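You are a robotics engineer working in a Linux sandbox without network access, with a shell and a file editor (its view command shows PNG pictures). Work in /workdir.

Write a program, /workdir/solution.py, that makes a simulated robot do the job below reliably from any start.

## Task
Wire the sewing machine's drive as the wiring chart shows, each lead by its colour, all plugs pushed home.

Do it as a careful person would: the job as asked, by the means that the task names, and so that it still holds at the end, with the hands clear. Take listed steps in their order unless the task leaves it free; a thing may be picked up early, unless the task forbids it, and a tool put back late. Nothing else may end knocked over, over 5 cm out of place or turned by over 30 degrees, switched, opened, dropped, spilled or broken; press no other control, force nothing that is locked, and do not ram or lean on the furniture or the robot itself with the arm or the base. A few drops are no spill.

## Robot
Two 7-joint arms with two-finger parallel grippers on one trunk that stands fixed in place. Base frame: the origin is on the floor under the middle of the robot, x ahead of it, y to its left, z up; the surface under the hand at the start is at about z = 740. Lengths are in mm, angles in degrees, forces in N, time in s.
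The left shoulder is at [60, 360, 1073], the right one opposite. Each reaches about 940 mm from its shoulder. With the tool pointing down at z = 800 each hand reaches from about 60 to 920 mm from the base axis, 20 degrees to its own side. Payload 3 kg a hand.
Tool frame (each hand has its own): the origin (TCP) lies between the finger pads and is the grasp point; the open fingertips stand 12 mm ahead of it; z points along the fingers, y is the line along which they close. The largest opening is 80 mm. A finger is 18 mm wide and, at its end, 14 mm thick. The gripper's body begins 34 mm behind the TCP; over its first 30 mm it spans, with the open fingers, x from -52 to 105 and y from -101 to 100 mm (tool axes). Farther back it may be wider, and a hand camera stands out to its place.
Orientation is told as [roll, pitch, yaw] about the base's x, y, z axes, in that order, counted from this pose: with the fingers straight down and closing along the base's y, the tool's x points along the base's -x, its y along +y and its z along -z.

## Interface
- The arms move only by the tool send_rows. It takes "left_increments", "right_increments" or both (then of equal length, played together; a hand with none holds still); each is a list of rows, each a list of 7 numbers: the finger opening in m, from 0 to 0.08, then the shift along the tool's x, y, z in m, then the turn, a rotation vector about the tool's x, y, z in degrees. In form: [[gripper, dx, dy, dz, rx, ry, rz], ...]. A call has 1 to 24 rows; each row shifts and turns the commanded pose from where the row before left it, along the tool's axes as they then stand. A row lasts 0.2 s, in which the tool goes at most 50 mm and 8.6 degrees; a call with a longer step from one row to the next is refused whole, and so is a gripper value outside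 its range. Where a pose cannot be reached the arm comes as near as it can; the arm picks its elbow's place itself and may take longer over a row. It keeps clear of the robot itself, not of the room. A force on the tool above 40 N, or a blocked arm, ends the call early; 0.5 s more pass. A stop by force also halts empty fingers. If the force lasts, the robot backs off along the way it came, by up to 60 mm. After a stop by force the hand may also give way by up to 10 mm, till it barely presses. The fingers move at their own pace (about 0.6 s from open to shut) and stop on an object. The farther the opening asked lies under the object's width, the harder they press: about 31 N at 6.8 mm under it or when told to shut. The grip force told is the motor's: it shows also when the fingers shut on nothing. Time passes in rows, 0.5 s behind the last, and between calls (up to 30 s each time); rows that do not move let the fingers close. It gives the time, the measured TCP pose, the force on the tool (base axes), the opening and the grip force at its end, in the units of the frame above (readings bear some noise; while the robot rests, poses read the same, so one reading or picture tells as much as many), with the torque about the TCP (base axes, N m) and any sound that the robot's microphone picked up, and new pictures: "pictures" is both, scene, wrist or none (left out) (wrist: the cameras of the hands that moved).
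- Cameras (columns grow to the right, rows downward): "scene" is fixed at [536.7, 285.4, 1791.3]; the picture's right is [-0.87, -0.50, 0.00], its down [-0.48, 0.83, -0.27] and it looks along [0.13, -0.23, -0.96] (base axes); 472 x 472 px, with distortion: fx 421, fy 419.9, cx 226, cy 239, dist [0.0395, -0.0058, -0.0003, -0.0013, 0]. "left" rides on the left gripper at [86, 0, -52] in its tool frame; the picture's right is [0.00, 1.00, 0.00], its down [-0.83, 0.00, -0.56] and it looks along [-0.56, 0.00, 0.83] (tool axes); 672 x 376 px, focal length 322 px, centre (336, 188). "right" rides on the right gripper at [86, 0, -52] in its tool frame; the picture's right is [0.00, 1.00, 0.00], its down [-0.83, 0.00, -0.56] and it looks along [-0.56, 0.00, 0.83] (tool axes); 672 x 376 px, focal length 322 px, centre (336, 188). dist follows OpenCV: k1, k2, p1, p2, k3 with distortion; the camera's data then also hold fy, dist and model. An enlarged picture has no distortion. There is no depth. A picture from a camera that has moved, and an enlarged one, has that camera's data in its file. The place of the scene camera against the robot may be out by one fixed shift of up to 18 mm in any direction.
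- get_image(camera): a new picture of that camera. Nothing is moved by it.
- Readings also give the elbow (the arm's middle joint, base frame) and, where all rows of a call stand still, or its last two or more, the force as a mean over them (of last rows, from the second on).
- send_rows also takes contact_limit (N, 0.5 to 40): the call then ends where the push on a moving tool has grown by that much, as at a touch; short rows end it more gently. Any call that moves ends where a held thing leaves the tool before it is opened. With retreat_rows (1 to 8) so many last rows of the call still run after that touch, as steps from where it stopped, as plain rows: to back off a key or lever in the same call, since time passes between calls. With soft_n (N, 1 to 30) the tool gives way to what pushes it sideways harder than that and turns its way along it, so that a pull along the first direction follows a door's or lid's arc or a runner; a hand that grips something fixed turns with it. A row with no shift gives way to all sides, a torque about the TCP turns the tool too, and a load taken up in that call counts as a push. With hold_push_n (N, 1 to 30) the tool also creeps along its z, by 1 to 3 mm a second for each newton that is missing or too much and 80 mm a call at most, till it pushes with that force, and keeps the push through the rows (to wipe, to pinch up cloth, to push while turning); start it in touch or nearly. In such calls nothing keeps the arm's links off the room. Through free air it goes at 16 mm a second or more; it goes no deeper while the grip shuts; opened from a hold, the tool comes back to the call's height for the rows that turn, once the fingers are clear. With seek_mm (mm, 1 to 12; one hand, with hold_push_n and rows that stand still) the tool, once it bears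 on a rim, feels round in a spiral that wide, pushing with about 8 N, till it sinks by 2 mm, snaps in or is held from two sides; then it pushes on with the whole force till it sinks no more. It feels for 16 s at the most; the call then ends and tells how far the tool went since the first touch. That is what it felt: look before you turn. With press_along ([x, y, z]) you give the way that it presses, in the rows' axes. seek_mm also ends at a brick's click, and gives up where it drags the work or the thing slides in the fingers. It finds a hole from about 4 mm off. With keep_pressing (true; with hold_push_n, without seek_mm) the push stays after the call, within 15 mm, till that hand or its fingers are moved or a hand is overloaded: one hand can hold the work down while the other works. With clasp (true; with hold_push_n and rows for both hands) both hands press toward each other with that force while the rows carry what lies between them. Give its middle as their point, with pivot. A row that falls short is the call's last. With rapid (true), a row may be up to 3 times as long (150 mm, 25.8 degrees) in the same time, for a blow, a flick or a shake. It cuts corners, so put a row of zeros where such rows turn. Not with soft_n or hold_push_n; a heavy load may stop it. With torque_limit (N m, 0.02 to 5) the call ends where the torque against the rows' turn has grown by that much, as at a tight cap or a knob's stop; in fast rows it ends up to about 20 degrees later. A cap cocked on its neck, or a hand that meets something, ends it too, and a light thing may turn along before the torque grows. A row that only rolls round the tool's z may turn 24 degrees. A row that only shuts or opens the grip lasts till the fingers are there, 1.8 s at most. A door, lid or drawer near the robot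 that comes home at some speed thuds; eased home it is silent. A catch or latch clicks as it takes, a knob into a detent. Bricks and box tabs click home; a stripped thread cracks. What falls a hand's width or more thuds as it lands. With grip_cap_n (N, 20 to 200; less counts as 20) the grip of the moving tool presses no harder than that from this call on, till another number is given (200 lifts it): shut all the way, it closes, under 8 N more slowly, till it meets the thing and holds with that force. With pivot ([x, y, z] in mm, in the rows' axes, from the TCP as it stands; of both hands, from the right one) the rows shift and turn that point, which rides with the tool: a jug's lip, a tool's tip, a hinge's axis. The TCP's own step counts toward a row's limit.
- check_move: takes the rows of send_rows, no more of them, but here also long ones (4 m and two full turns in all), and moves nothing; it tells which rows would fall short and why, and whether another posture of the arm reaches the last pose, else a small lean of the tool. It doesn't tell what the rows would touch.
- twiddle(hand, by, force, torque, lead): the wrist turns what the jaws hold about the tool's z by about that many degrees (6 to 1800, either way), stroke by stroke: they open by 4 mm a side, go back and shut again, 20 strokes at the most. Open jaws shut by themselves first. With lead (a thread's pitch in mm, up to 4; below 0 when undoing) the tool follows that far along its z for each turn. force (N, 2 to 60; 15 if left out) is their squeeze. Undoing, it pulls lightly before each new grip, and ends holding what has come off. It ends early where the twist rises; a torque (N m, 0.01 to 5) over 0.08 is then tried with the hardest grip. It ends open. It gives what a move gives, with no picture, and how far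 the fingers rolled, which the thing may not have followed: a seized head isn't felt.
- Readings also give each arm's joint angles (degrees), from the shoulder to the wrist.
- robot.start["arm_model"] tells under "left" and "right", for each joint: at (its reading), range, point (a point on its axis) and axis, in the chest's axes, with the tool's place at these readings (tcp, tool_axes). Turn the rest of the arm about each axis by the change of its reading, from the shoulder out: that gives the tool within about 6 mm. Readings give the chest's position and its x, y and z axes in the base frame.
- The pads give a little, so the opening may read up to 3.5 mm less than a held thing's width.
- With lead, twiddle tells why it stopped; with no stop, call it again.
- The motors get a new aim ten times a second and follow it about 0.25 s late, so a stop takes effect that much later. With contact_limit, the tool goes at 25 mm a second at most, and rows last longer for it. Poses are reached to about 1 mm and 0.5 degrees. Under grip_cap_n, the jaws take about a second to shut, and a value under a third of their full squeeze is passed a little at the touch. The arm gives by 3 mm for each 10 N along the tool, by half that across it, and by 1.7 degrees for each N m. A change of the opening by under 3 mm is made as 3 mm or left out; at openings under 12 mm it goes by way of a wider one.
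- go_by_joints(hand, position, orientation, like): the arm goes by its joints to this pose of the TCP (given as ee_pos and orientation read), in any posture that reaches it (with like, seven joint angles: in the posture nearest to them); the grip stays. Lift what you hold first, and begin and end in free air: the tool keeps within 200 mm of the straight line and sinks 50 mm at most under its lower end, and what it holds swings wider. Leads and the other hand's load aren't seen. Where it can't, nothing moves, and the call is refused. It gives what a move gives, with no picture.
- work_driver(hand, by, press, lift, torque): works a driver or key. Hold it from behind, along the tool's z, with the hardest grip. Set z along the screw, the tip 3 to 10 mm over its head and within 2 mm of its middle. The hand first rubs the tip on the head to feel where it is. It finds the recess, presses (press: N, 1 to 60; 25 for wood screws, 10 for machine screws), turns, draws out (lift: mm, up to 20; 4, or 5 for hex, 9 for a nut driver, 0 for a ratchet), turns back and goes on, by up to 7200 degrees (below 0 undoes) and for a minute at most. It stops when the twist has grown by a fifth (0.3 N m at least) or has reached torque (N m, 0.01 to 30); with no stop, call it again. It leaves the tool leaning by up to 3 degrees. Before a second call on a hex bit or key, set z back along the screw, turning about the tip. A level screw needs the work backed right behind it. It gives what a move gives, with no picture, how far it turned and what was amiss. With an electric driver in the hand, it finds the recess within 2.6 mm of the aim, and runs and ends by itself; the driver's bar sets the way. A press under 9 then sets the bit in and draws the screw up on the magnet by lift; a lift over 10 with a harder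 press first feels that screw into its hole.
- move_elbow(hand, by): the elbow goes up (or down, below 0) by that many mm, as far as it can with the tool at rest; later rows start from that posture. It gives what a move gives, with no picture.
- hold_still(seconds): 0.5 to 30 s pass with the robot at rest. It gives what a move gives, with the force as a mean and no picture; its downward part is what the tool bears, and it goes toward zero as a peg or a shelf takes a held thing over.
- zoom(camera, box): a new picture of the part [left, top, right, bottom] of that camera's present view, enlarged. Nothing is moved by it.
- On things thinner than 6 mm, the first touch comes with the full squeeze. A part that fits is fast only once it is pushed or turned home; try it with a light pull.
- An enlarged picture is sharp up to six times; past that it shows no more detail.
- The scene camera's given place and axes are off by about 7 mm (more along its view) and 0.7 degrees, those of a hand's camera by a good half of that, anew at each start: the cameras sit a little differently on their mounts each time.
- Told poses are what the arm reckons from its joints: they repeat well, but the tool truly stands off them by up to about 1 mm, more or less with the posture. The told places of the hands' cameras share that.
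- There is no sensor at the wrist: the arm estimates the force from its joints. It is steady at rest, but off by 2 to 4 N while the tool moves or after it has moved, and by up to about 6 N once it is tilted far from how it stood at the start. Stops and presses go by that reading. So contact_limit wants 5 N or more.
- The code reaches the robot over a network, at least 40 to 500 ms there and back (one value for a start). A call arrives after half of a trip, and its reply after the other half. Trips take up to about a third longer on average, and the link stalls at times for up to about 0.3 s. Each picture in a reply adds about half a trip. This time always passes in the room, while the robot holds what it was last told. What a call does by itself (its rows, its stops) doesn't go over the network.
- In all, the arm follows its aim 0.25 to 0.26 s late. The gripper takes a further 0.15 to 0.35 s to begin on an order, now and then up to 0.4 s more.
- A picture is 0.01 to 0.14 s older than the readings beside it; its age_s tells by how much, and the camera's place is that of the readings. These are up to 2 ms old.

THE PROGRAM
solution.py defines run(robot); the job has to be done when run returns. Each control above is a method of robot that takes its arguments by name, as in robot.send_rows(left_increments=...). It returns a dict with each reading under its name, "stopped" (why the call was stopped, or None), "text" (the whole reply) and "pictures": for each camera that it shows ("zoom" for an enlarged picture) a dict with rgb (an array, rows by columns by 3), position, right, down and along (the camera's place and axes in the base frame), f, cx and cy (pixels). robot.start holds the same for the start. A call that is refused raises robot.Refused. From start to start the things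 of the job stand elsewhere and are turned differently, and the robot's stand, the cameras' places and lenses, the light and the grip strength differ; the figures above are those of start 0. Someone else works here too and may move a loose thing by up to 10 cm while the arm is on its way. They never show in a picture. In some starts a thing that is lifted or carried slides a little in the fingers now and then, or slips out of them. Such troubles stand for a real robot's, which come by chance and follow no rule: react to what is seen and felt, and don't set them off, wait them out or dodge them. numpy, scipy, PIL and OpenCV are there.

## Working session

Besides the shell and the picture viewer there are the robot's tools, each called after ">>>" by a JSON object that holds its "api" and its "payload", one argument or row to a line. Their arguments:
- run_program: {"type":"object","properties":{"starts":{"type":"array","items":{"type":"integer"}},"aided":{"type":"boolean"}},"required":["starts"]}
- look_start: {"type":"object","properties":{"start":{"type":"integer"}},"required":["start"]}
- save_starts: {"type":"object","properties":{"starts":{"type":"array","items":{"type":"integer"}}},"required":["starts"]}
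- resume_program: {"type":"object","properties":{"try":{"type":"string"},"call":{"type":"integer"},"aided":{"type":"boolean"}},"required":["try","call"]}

Start 0 reads:
t: 0.0
left_ee_pos: [497.2, 384.4, 1076.6]
left_orientation: [0.0, 0.0, 0.0]
left_ft_force: [0.0, 0.0, 0.0]
left_ft_torque: [0.0, 0.0, 0.0]
left_grip_width: 79.9
left_finger_force: 0.2
left_joint angles: [-3.8, -19.1, 0.6, 138.3, 0.2, 60.8, -3.4]
left_elbow: [35.0, 356.9, 1399.1]
right_ee_pos: [652.6, -206.3, 1034.3]
right_orientation: [0.0, 0.0, 0.0]
right_ft_force: [0.0, 0.0, 0.0]
right_ft_torque: [0.0, 0.0, 0.0]
right_grip_width: 79.9
right_finger_force: 0.0
right_joint angles: [10.3, 12.8, 4.5, 107.4, -1.1, 59.8, 15.3]
right_elbow: [207.1, -327.1, 1363.0]
chest position: [0.1, -0.0, 1073.0]
chest axes: [[1.0, 0.0004, 0.0], [-0.0004, 1.0, 0.0], [0.0, 0.0, 1.0]]
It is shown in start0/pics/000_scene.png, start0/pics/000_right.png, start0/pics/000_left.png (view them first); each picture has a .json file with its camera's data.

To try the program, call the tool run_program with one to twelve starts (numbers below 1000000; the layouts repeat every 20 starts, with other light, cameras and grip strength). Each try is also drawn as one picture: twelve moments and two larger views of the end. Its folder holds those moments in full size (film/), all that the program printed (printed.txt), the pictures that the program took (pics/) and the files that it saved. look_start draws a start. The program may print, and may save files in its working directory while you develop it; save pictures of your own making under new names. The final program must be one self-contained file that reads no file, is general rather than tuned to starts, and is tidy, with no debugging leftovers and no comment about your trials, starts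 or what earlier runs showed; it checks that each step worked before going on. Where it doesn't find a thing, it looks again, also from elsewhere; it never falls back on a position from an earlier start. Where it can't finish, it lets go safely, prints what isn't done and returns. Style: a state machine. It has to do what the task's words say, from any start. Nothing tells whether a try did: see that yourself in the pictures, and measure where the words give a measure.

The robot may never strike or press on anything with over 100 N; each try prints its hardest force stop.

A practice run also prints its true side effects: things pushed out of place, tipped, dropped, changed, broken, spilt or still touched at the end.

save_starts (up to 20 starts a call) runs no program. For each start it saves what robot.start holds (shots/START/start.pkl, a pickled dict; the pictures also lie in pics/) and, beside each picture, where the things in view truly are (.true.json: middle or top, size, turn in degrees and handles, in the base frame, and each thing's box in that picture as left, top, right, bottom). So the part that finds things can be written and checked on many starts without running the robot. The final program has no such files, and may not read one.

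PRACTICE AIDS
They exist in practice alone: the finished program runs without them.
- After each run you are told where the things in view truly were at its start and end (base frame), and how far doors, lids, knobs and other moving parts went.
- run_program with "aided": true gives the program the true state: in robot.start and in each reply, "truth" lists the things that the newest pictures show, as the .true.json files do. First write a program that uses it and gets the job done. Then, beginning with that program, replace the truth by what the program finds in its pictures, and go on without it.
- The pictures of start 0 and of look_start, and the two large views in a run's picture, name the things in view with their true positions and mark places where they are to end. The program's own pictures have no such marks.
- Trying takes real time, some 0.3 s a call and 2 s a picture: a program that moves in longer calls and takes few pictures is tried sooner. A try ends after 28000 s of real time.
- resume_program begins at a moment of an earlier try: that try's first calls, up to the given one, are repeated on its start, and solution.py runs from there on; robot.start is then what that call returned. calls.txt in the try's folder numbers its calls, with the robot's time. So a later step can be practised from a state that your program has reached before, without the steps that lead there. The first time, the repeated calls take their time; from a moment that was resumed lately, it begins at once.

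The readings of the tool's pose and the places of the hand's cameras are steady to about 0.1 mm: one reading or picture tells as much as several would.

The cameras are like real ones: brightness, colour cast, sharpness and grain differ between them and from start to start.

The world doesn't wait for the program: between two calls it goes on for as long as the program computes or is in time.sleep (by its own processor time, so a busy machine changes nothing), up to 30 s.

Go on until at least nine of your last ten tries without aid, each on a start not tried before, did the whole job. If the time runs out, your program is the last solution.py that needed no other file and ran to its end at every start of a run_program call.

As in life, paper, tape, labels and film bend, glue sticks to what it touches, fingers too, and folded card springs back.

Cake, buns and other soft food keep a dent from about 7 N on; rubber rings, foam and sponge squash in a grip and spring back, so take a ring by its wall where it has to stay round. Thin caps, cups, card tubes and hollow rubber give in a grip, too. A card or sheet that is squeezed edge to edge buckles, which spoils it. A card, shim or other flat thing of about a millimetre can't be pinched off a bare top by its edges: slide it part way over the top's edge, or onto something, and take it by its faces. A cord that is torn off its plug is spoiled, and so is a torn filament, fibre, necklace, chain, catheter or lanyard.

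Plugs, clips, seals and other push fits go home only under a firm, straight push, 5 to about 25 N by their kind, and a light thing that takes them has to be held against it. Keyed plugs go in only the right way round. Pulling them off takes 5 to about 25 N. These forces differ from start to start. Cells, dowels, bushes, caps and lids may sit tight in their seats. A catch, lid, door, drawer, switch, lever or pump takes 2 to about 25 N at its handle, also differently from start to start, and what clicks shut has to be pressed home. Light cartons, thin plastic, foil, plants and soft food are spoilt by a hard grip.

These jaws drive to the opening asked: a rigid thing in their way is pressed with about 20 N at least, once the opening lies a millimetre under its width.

```bash
cd /workdir; ls -laR . | head -50; cat start0/pics/*.json; nproc; python3 -c "import cv2, numpy, scipy; print(cv2.__version__, numpy.__version__, scipy.__version__)"
```

```text
.:
total 16
drwxr-xr-x  4 agent agent 4096 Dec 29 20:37 .
drwxr-xr-x 22 root  root  4096 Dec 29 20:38 ..
drwxr-xr-x  2 agent agent 4096 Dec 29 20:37 pics
drwxr-xr-x  3 agent agent 4096 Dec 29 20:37 start0

./pics:
total 8
drwxr-xr-x 2 agent agent 4096 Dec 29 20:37 .
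drwxr-xr-x 4 agent agent 4096 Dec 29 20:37 ..

./start0:
total 12
drwxr-xr-x 3 agent agent 4096 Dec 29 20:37 .
drwxr-xr-x 4 agent agent 4096 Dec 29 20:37 ..
drwxr-xr-x 2 agent agent 4096 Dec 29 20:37 pics

./start0/pics:
total 1012
drwxr-xr-x 2 agent agent   4096 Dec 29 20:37 .
drwxr-xr-x 3 agent agent   4096 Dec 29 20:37 ..
-rw-r--r-- 1 agent agent    192 Jan  1  1970 000_left.json
-rw-r--r-- 1 agent agent 394401 Jan  1  1970 000_left.png
-rw-r--r-- 1 agent agent    192 Jan  1  1970 000_right.json
-rw-r--r-- 1 agent agent 296423 Jan  1  1970 000_right.png
-rw-r--r-- 1 agent agent    276 Jan  1  1970 000_scene.json
-rw-r--r-- 1 agent agent 316813 Jan  1  1970 000_scene.png
{"position": [411.4, 384.0, 1128.9], "right": [-0.0013, 1.0, 0.0001], "down": [0.8267, 0.001, 0.5627], "along": [0.5627, 0.0009, -0.8267], "f": 322.4, "cx": 336.0, "cy": 188.0, "age_s": 0.032}{"position": [566.3, -205.7, 1086.6], "right": [-0.0004, 1.0, 0.0002], "down": [0.8264, 0.0002, 0.563], "along": [0.563, 0.0004, -0.8264], "f": 322.4, "cx": 336.0, "cy": 188.0, "age_s": 0.016}{"position": [536.7, 285.4, 1791.3], "right": [-0.8665, -0.4992, 0.0], "down": [-0.481, 0.8347, -0.2681], "along": [0.1339, -0.2323, -0.9634], "f": 421.0, "cx": 226.0, "cy": 239.0, "fy": 419.9, "dist": [0.0395, -0.0058, -0.0003, -0.0013, 0], "model": "radial", "age_s": 0.066}2
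4.12.0 2.3.5 1.16.1
```

View /workdir/start0/pics/000_scene.png

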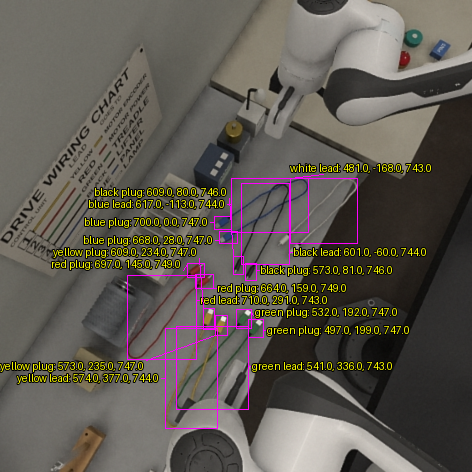

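View /workdir/start0/pics/000_right.png

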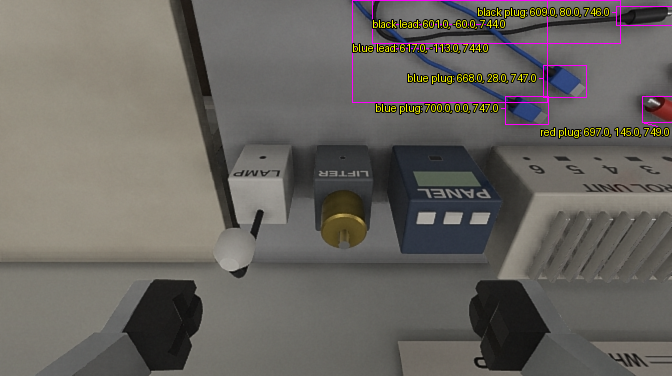

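View /workdir/start0/pics/000_left.png

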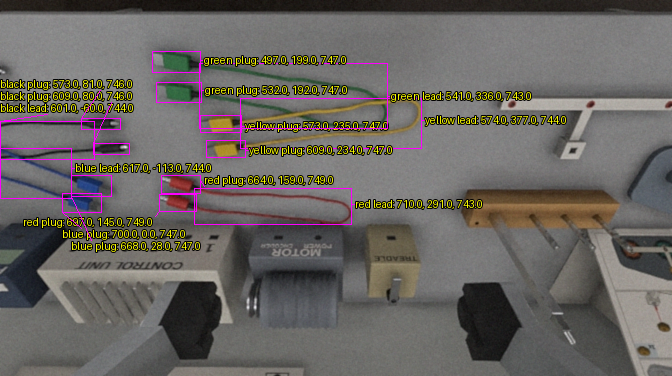

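>>> {"api": "save_starts", "payload": {
  "starts": [0,1,2,3,4,5,6,7,8,9,10,11,12,13,14,15,16,17,18,19]
}}

```text
shots/0: start.pkl, pics/000_scene.true.json, pics/000_right.true.json, pics/000_left.true.json
shots/1: start.pkl, pics/000_scene.true.json, pics/000_right.true.json, pics/000_left.true.json
shots/2: start.pkl, pics/000_scene.true.json, pics/000_right.true.json, pics/000_left.true.json
shots/3: start.pkl, pics/000_scene.true.json, pics/000_right.true.json, pics/000_left.true.json
shots/4: start.pkl, pics/000_scene.true.json, pics/000_right.true.json, pics/000_left.true.json
shots/5: start.pkl, pics/000_scene.true.json, pics/000_right.true.json, pics/000_left.true.json
shots/6: start.pkl, pics/000_scene.true.json, pics/000_right.true.json, pics/000_left.true.json
shots/7: start.pkl, pics/000_scene.true.json, pics/000_right.true.json, pics/000_left.true.json
shots/8: start.pkl, pics/000_scene.true.json, pics/000_right.true.json, pics/000_left.true.json
shots/9: start.pkl, pics/000_scene.true.json, pics/000_right.true.json, pics/000_left.true.json
shots/10: start.pkl, pics/000_scene.true.json, pics/000_right.true.json, pics/000_left.true.json
shots/11: start.pkl, pics/000_scene.true.json, pics/000_right.true.json, pics/000_left.true.json
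shots/12: start.pkl, pics/000_scene.true.json, pics/000_right.true.json, pics/000_left.true.json
shots/13: start.pkl, pics/000_scene.true.json, pics/000_right.true.json, pics/000_left.true.json
shots/14: start.pkl, pics/000_scene.true.json, pics/000_right.true.json, pics/000_left.true.json
shots/15: start.pkl, pics/000_scene.true.json, pics/000_right.true.json, pics/000_left.true.json
shots/16: start.pkl, pics/000_scene.true.json, pics/000_right.true.json, pics/000_left.true.json
shots/17: start.pkl, pics/000_scene.true.json, pics/000_right.true.json, pics/000_left.true.json
shots/18: start.pkl, pics/000_scene.true.json, pics/000_right.true.json, pics/000_left.true.json
shots/19: start.pkl, pics/000_scene.true.json, pics/000_right.true.json, pics/000_left.true.json
```

>>> {"api": "look_start", "payload": {
  "start": 1
}}

```text
t: 0.0
left_ee_pos: [547.5, 331.2, 1095.0]
left_orientation: [0.0, 0.0, -0.1]
left_ft_force: [0.0, 0.0, 0.0]
left_ft_torque: [0.0, 0.0, 0.0]
left_grip_width: 80.0
left_finger_force: 0.1
left_joint angles: [-0.7, -11.2, 3.9, 127.6, 0.8, 63.6, 2.7]
left_elbow: [80.0, 355.1, 1399.1]
right_ee_pos: [647.3, -194.2, 1135.1]
right_orientation: [0.0, 0.0, 0.0]
right_ft_force: [0.0, 0.0, 0.0]
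right_ft_torque: [0.0, 0.0, 0.0]
right_grip_width: 80.0
right_finger_force: 0.0
right_joint angles: [11.4, 9.0, 4.7, 97.6, -0.8, 73.4, 16.3]
right_elbow: [186.8, -327.8, 1372.0]
chest position: [-0.0, 0.1, 1072.8]
chest axes: [[1.0, 0.0, 0.0], [0.0, 1.0, 0.0], [0.0, 0.0, 1.0]]
pictures: runs/002_start1/pics/000_scene.png, runs/002_start1/pics/000_right.png, runs/002_start1/pics/000_left.png
```

```bash
cd /workdir; ls shots/0/pics; cat shots/0/pics/*.true.json; python3 -c "
import pickle
s=pickle.load(open('shots/0/start.pkl','rb'))
for k,v in s.items():
    if k=='pictures':
        for c,p in v.items(): print(c,{a:(b if a!='rgb' else b.shape) for a,b in p.items()})
    else: print(k,repr(v))
"
```

```text
000_left.json
000_left.png
000_left.true.json
000_right.json
000_right.png
000_right.true.json
000_scene.json
000_scene.png
000_scene.true.json
{"time_s": 0.0, "things": [{"name": "red lead", "centre": [710.0, 291.0, 743.0], "corners": [[673.0, 181.0, 749.0], [706.0, 167.0, 749.0], [737.0, 397.0, 742.0], [712.0, 401.0, 742.0]], "top_z": 749.0, "box": [194, 188, 351, 224]}, {"name": "red plug", "centre": [697.0, 145.0, 749.0], "size": [18.0, 18.0, 51.0], "yaw": -23.0, "tilt": 90, "foot_top_z": [740.0, 758.0], "box": [159, 194, 196, 211]}, {"name": "red plug", "centre": [664.0, 159.0, 749.0], "size": [18.0, 18.0, 51.0], "yaw": -23.0, "tilt": 90, "foot_top_z": [739.0, 759.0], "box": [161, 175, 200, 193]}, {"name": "yellow lead", "centre": [574.0, 377.0, 744.0], "corners": [[548.0, 483.0, 743.0], [571.0, 258.0, 747.0], [606.0, 258.0, 747.0], [575.0, 482.0, 742.0]], "top_z": 747.0, "box": [240, 98, 421, 148]}, {"name": "yellow plug", "centre": [609.0, 234.0, 747.0], "size": [17.0, 14.0, 51.0], "yaw": 8.0, "tilt": 90, "foot_top_z": [740.0, 754.0], "box": [206, 140, 245, 157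]}, {"name": "yellow plug", "centre": [573.0, 235.0, 747.0], "size": [17.0, 14.0, 51.0], "yaw": 5.0, "tilt": 90, "foot_top_z": [740.0, 754.0], "box": [200, 115, 241, 132]}, {"name": "green lead", "centre": [541.0, 336.0, 743.0], "corners": [[501.0, 222.0, 747.0], [536.0, 215.0, 747.0], [575.0, 439.0, 742.0], [549.0, 440.0, 742.0]], "top_z": 747.0, "box": [199, 63, 387, 128]}, {"name": "green plug", "centre": [532.0, 192.0, 747.0], "size": [17.0, 14.0, 51.0], "yaw": -9.0, "tilt": 90, "foot_top_z": [740.0, 754.0], "box": [156, 82, 201, 102]}, {"name": "green plug", "centre": [497.0, 199.0, 747.0], "size": [17.0, 14.0, 51.0], "yaw": -9.0, "tilt": 90, "foot_top_z": [740.0, 754.0], "box": [152, 51, 200, 72]}, {"name": "blue lead", "centre": [617.0, -113.0, 744.0], "corners": [[550.0, -197.0, 742.0], [574.0, -213.0, 742.0], [690.0, -22.0, 747.0], [657.0, 7.0, 747.0]], "top_z": 747.0, "box": [0, 148, 71, 198]}, {"name": "blue plug", "centre": [700.0, 0.0, 747.0], "size": [17.0, 14.0, 51.0], "yaw": -24.0, "tilt": 90, "foot_top_z": [740.0, 754.0], "box": [62, 193, 101, 212]}, {"name": "blue plug", "centre": [668.0, 28.0, 747.0], "size": [17.0, 14.0, 51.0], "yaw": -28.0, "tilt": 90, "foot_top_z": [740.0, 754.0], "box": [71, 175, 111, 196]}, {"name": "black lead", "centre": [601.0, -60.0, 744.0], "corners": [[574.0, 59.0, 746.0], [597.0, -168.0, 751.0], [626.0, -161.0, 745.0], [611.0, 59.0, 746.0]], "top_z": 751.0, "box": [0, 121, 94, 159]}, {"name": "black plug", "centre": [609.0, 80.0, 746.0], "size": [13.0, 13.0, 48.0], "yaw": 6.0, "tilt": 90, "foot_top_z": [739.0, 754.0], "box": [93, 143, 129, 154]}, {"name": "black plug", "centre": [573.0, 81.0, 746.0], "size": [13.0, 13.0, 48.0], "yaw": 1.0, "tilt": 90, "foot_top_z": [739.0, 754.0], "box": [81, 118, 120, 129]}, {"name": "white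 lead", "centre": [481.0, -168.0, 743.0], "corners": [[437.0, -265.0, 742.0], [467.0, -274.0, 742.0], [532.0, -58.0, 746.0], [497.0, -48.0, 746.0]], "top_z": 746.0}]}{"time_s": 0.0, "things": [{"name": "red lead", "centre": [710.0, 291.0, 743.0], "corners": [[673.0, 181.0, 749.0], [706.0, 167.0, 749.0], [737.0, 397.0, 742.0], [712.0, 401.0, 742.0]], "top_z": 749.0}, {"name": "red plug", "centre": [697.0, 145.0, 749.0], "size": [18.0, 18.0, 51.0], "yaw": -23.0, "tilt": 90, "foot_top_z": [740.0, 758.0], "box": [642, 96, 672, 122]}, {"name": "red plug", "centre": [664.0, 159.0, 749.0], "size": [18.0, 18.0, 51.0], "yaw": -23.0, "tilt": 90, "foot_top_z": [739.0, 759.0]}, {"name": "yellow lead", "centre": [574.0, 377.0, 744.0], "corners": [[548.0, 483.0, 743.0], [571.0, 258.0, 747.0], [606.0, 258.0, 747.0], [575.0, 482.0, 742.0]], "top_z": 747.0}, {"name": "yellow plug", "centre": [609.0, 234.0, 747.0], "size": [17.0, 14.0, 51.0], "yaw": 8.0, "tilt": 90, "foot_top_z": [740.0, 754.0]}, {"name": "yellow plug", "centre": [573.0, 235.0, 747.0], "size": [17.0, 14.0, 51.0], "yaw": 5.0, "tilt": 90, "foot_top_z": [740.0, 754.0]}, {"name": "green lead", "centre": [541.0, 336.0, 743.0], "corners": [[501.0, 222.0, 747.0], [536.0, 215.0, 747.0], [575.0, 439.0, 742.0], [549.0, 440.0, 742.0]], "top_z": 747.0}, {"name": "green plug", "centre": [532.0, 192.0, 747.0], "size": [17.0, 14.0, 51.0], "yaw": -9.0, "tilt": 90, "foot_top_z": [740.0, 754.0]}, {"name": "green plug", "centre": [497.0, 199.0, 747.0], "size": [17.0, 14.0, 51.0], "yaw": -9.0, "tilt": 90, "foot_top_z": [740.0, 754.0]}, {"name": "blue lead", "centre": [617.0, -113.0, 744.0], "corners": [[550.0, -197.0, 742.0], [574.0, -213.0, 742.0], [690.0, -22.0, 747.0], [657.0, 7.0, 747.0]], "top_z": 747.0, "box": [352, 0, 547, 102]}, {"name":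 "blue plug", "centre": [700.0, 0.0, 747.0], "size": [17.0, 14.0, 51.0], "yaw": -24.0, "tilt": 90, "foot_top_z": [740.0, 754.0], "box": [505, 96, 548, 124]}, {"name": "blue plug", "centre": [668.0, 28.0, 747.0], "size": [17.0, 14.0, 51.0], "yaw": -28.0, "tilt": 90, "foot_top_z": [740.0, 754.0], "box": [543, 65, 586, 97]}, {"name": "black lead", "centre": [601.0, -60.0, 744.0], "corners": [[574.0, 59.0, 746.0], [597.0, -168.0, 751.0], [626.0, -161.0, 745.0], [611.0, 59.0, 746.0]], "top_z": 751.0, "box": [372, 0, 620, 43]}, {"name": "black plug", "centre": [609.0, 80.0, 746.0], "size": [13.0, 13.0, 48.0], "yaw": 6.0, "tilt": 90, "foot_top_z": [739.0, 754.0], "box": [616, 6, 672, 25]}, {"name": "black plug", "centre": [573.0, 81.0, 746.0], "size": [13.0, 13.0, 48.0], "yaw": 1.0, "tilt": 90, "foot_top_z": [739.0, 754.0]}, {"name": "white lead", "centre": [481.0, -168.0, 743.0], "corners": [[437.0, -265.0, 742.0], [467.0, -274.0, 742.0], [532.0, -58.0, 746.0], [497.0, -48.0, 746.0]], "top_z": 746.0}]}{"time_s": 0.0, "things": [{"name": "red lead", "centre": [710.0, 291.0, 743.0], "corners": [[673.0, 181.0, 749.0], [706.0, 167.0, 749.0], [737.0, 397.0, 742.0], [712.0, 401.0, 742.0]], "top_z": 749.0, "box": [127, 275, 196, 359]}, {"name": "red plug", "centre": [697.0, 145.0, 749.0], "size": [18.0, 18.0, 51.0], "yaw": -23.0, "tilt": 90, "foot_top_z": [740.0, 758.0], "box": [187, 263, 204, 277]}, {"name": "red plug", "centre": [664.0, 159.0, 749.0], "size": [18.0, 18.0, 51.0], "yaw": -23.0, "tilt": 90, "foot_top_z": [739.0, 759.0], "box": [195, 274, 213, 288]}, {"name": "yellow lead", "centre": [574.0, 377.0, 744.0], "corners": [[548.0, 483.0, 743.0], [571.0, 258.0, 747.0], [606.0, 258.0, 747.0], [575.0, 482.0, 742.0]], "top_z": 747.0, "box": [165, 328, 217, 428]}, {"name": "yellow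 plug", "centre": [609.0, 234.0, 747.0], "size": [17.0, 14.0, 51.0], "yaw": 8.0, "tilt": 90, "foot_top_z": [740.0, 754.0], "box": [203, 308, 214, 329]}, {"name": "yellow plug", "centre": [573.0, 235.0, 747.0], "size": [17.0, 14.0, 51.0], "yaw": 5.0, "tilt": 90, "foot_top_z": [740.0, 754.0], "box": [215, 315, 227, 335]}, {"name": "green lead", "centre": [541.0, 336.0, 743.0], "corners": [[501.0, 222.0, 747.0], [536.0, 215.0, 747.0], [575.0, 439.0, 742.0], [549.0, 440.0, 742.0]], "top_z": 747.0, "box": [176, 326, 248, 409]}, {"name": "green plug", "centre": [532.0, 192.0, 747.0], "size": [17.0, 14.0, 51.0], "yaw": -9.0, "tilt": 90, "foot_top_z": [740.0, 754.0], "box": [236, 309, 251, 328]}, {"name": "green plug", "centre": [497.0, 199.0, 747.0], "size": [17.0, 14.0, 51.0], "yaw": -9.0, "tilt": 90, "foot_top_z": [740.0, 754.0], "box": [248, 319, 263, 337]}, {"name": "blue lead", "centre": [617.0, -113.0, 744.0], "corners": [[550.0, -197.0, 742.0], [574.0, -213.0, 742.0], [690.0, -22.0, 747.0], [657.0, 7.0, 747.0]], "top_z": 747.0, "box": [231, 178, 308, 232]}, {"name": "blue plug", "centre": [700.0, 0.0, 747.0], "size": [17.0, 14.0, 51.0], "yaw": -24.0, "tilt": 90, "foot_top_z": [740.0, 754.0], "box": [214, 216, 231, 229]}, {"name": "blue plug", "centre": [668.0, 28.0, 747.0], "size": [17.0, 14.0, 51.0], "yaw": -28.0, "tilt": 90, "foot_top_z": [740.0, 754.0], "box": [219, 231, 237, 243]}, {"name": "black lead", "centre": [601.0, -60.0, 744.0], "corners": [[574.0, 59.0, 746.0], [597.0, -168.0, 751.0], [626.0, -161.0, 745.0], [611.0, 59.0, 746.0]], "top_z": 751.0, "box": [241, 183, 289, 264]}, {"name": "black plug", "centre": [609.0, 80.0, 746.0], "size": [13.0, 13.0, 48.0], "yaw": 6.0, "tilt": 90, "foot_top_z": [739.0, 754.0], "box": [233, 256, 243, 274]}, {"name": "black plug",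 "centre": [573.0, 81.0, 746.0], "size": [13.0, 13.0, 48.0], "yaw": 1.0, "tilt": 90, "foot_top_z": [739.0, 754.0], "box": [245, 263, 256, 280]}, {"name": "white lead", "centre": [481.0, -168.0, 743.0], "corners": [[437.0, -265.0, 742.0], [467.0, -274.0, 742.0], [532.0, -58.0, 746.0], [497.0, -48.0, 746.0]], "top_z": 746.0, "box": [290, 178, 357, 243]}]}stopped None
text 't: 0.0\nleft_ee_pos: [497.2, 384.4, 1076.6]\nleft_orientation: [0.0, 0.0, 0.0]\nleft_ft_force: [0.0, 0.0, 0.0]\nleft_ft_torque: [0.0, 0.0, 0.0]\nleft_grip_width: 79.9\nleft_finger_force: 0.2\nleft_joint angles: [-3.8, -19.1, 0.6, 138.3, 0.2, 60.8, -3.4]\nleft_elbow: [35.0, 356.9, 1399.1]\nright_ee_pos: [652.6, -206.3, 1034.3]\nright_orientation: [0.0, 0.0, 0.0]\nright_ft_force: [0.0, 0.0, 0.0]\nright_ft_torque: [0.0, 0.0, 0.0]\nright_grip_width: 79.9\nright_finger_force: 0.0\nright_joint angles: [10.3, 12.8, 4.5, 107.4, -1.1, 59.8, 15.3]\nright_elbow: [207.1, -327.1, 1363.0]\nchest position: [0.1, -0.0, 1073.0]\nchest axes: [[1.0, 0.0004, 0.0], [-0.0004, 1.0, 0.0], [0.0, 0.0, 1.0]]'
t 0.0
left_ee_pos [497.2, 384.4, 1076.6]
left_orientation [0.0, 0.0, 0.0]
left_ft_force [0.0, 0.0, 0.0]
left_ft_torque [0.0, 0.0, 0.0]
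left_grip_width 79.9
left_finger_force 0.2
left_joint angles [-3.8, -19.1, 0.6, 138.3, 0.2, 60.8, -3.4]
left_elbow [35.0, 356.9, 1399.1]
right_ee_pos [652.6, -206.3, 1034.3]
right_orientation [0.0, 0.0, 0.0]
right_ft_force [0.0, 0.0, 0.0]
right_ft_torque [0.0, 0.0, 0.0]
right_grip_width 79.9
right_finger_force 0.0
right_joint angles [10.3, 12.8, 4.5, 107.4, -1.1, 59.8, 15.3]
right_elbow [207.1, -327.1, 1363.0]
chest position [0.1, -0.0, 1073.0]
chest axes [[1.0, 0.0004, 0.0], [-0.0004, 1.0, 0.0], [0.0, 0.0, 1.0]]
scene {'position': array([ 536.7,  285.4, 1791.3]), 'right': array([-0.8665, -0.4992,  0.    ]), 'down': array([-0.481 ,  0.8347, -0.2681]), 'along': array([ 0.1339, -0.2323, -0.9634]), 'f': 421.0, 'cx': 226.0, 'cy': 239.0, 'fy': 419.9, 'dist': array([ 0.0395, -0.0058, -0.0003, -0.0013,  0.    ]), 'model': 'radial', 'age_s': 0.066, 'rgb': (472, 472, 3)}
right {'position': array([ 566.3, -205.7, 1086.6]), 'right': array([-4.e-04,  1.e+00,  2.e-04]), 'down': array([8.264e-01, 2.000e-04, 5.630e-01]), 'along': array([ 5.630e-01,  4.000e-04, -8.264e-01]), 'f': 322.4, 'cx': 336.0, 'cy': 188.0, 'age_s': 0.016, 'rgb': (376, 672, 3)}
left {'position': array([ 411.4,  384. , 1128.9]), 'right': array([-1.3e-03,  1.0e+00,  1.0e-04]), 'down': array([0.8267, 0.001 , 0.5627]), 'along': array([ 0.5627,  0.0009, -0.8267]), 'f': 322.4, 'cx': 336.0, 'cy': 188.0, 'age_s': 0.032, 'rgb': (376, 672, 3)}
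arm_model {'left': {'at': [-3.85, -19.1, 0.63, 138.27, 0.24, 60.85, -3.35], 'range': [[-164.0, 164.0], [-99.0, 99.0], [-164.0, 164.0], [6.0, 174.0], [-164.0, 164.0], [-33.0, 179.0], [-209.0, 119.0]], 'point': [[60.0, 360.0, 0.0], [60.0, 360.0, 0.0], [-43.2, 353.1, 298.6], [34.7, 357.4, 325.6], [409.6, 379.1, 210.5], [409.6, 379.1, 210.5], [497.4, 384.3, 103.5]], 'axis': [[0.0, 0.0, -1.0], [-0.0671, 0.9977, 0.0], [0.3265, 0.022, -0.945], [-0.0567, 0.9984, 0.0036], [-0.8717, -0.0513, 0.4874], [-0.0587, 0.9983, 0.0], [0.0003, 0.0, 1.0]], 'slides': [False, False, False, False, False, False, False], 'tcp': [497.4, 384.3, 3.5], 'tool_axes': [[-1.0, -0.0003, 0.0003], [-0.0003, 1.0, 0.0], [-0.0003, 0.0, -1.0]]}, 'right': {'at': [10.35, 12.82, 4.48, 107.36, -1.12, 59.84, 15.3], 'range': [[-164.0, 164.0], [-99.0, 99.0], [-164.0, 164.0], [6.0, 174.0], [-164.0, 164.0], [-33.0, 179.0], [-209.0, 119.0]], 'point': [[60.0, -360.0, 0.0], [60.0, -360.0, 0.0], [129.0, -347.4, 308.1], [206.7, -326.7, 289.9], [567.4, -229.8, 168.4], [567.4, -229.8, 168.4], [652.4, -206.5, 61.4]], 'axis': [[0.0, 0.0, 1.0], [-0.1796, 0.9837, 0.0], [0.2183, 0.0399, 0.9751], [-0.254, 0.9671, 0.0173], [0.8342, 0.2281, -0.5021], [-0.2635, 0.9647, 0.0004], [0.0002, 0.0005, -1.0]], 'slides': [False, False, False, False, False, False, False], 'tcp': [652.4, -206.5, -38.6], 'tool_axes': [[-1.0, 0.0005, -0.0002], [0.0005, 1.0, 0.0005], [0.0002, 0.0005, -1.0]]}}
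```

```bash
cd /workdir; mkdir -p v; python3 -c "
from PIL import Image
import numpy as np
for g in range(2):
    W=Image.new('RGB',(472*4,472*3))
    for i in range(10):
        W.paste(Image.open(f'shots/{g*10+i}/pics/000_scene.png'),((i%4)*472,(i//4)*472))
    W.save(f'v/scenes{g}.png')
"
```

```text
(no output)
```

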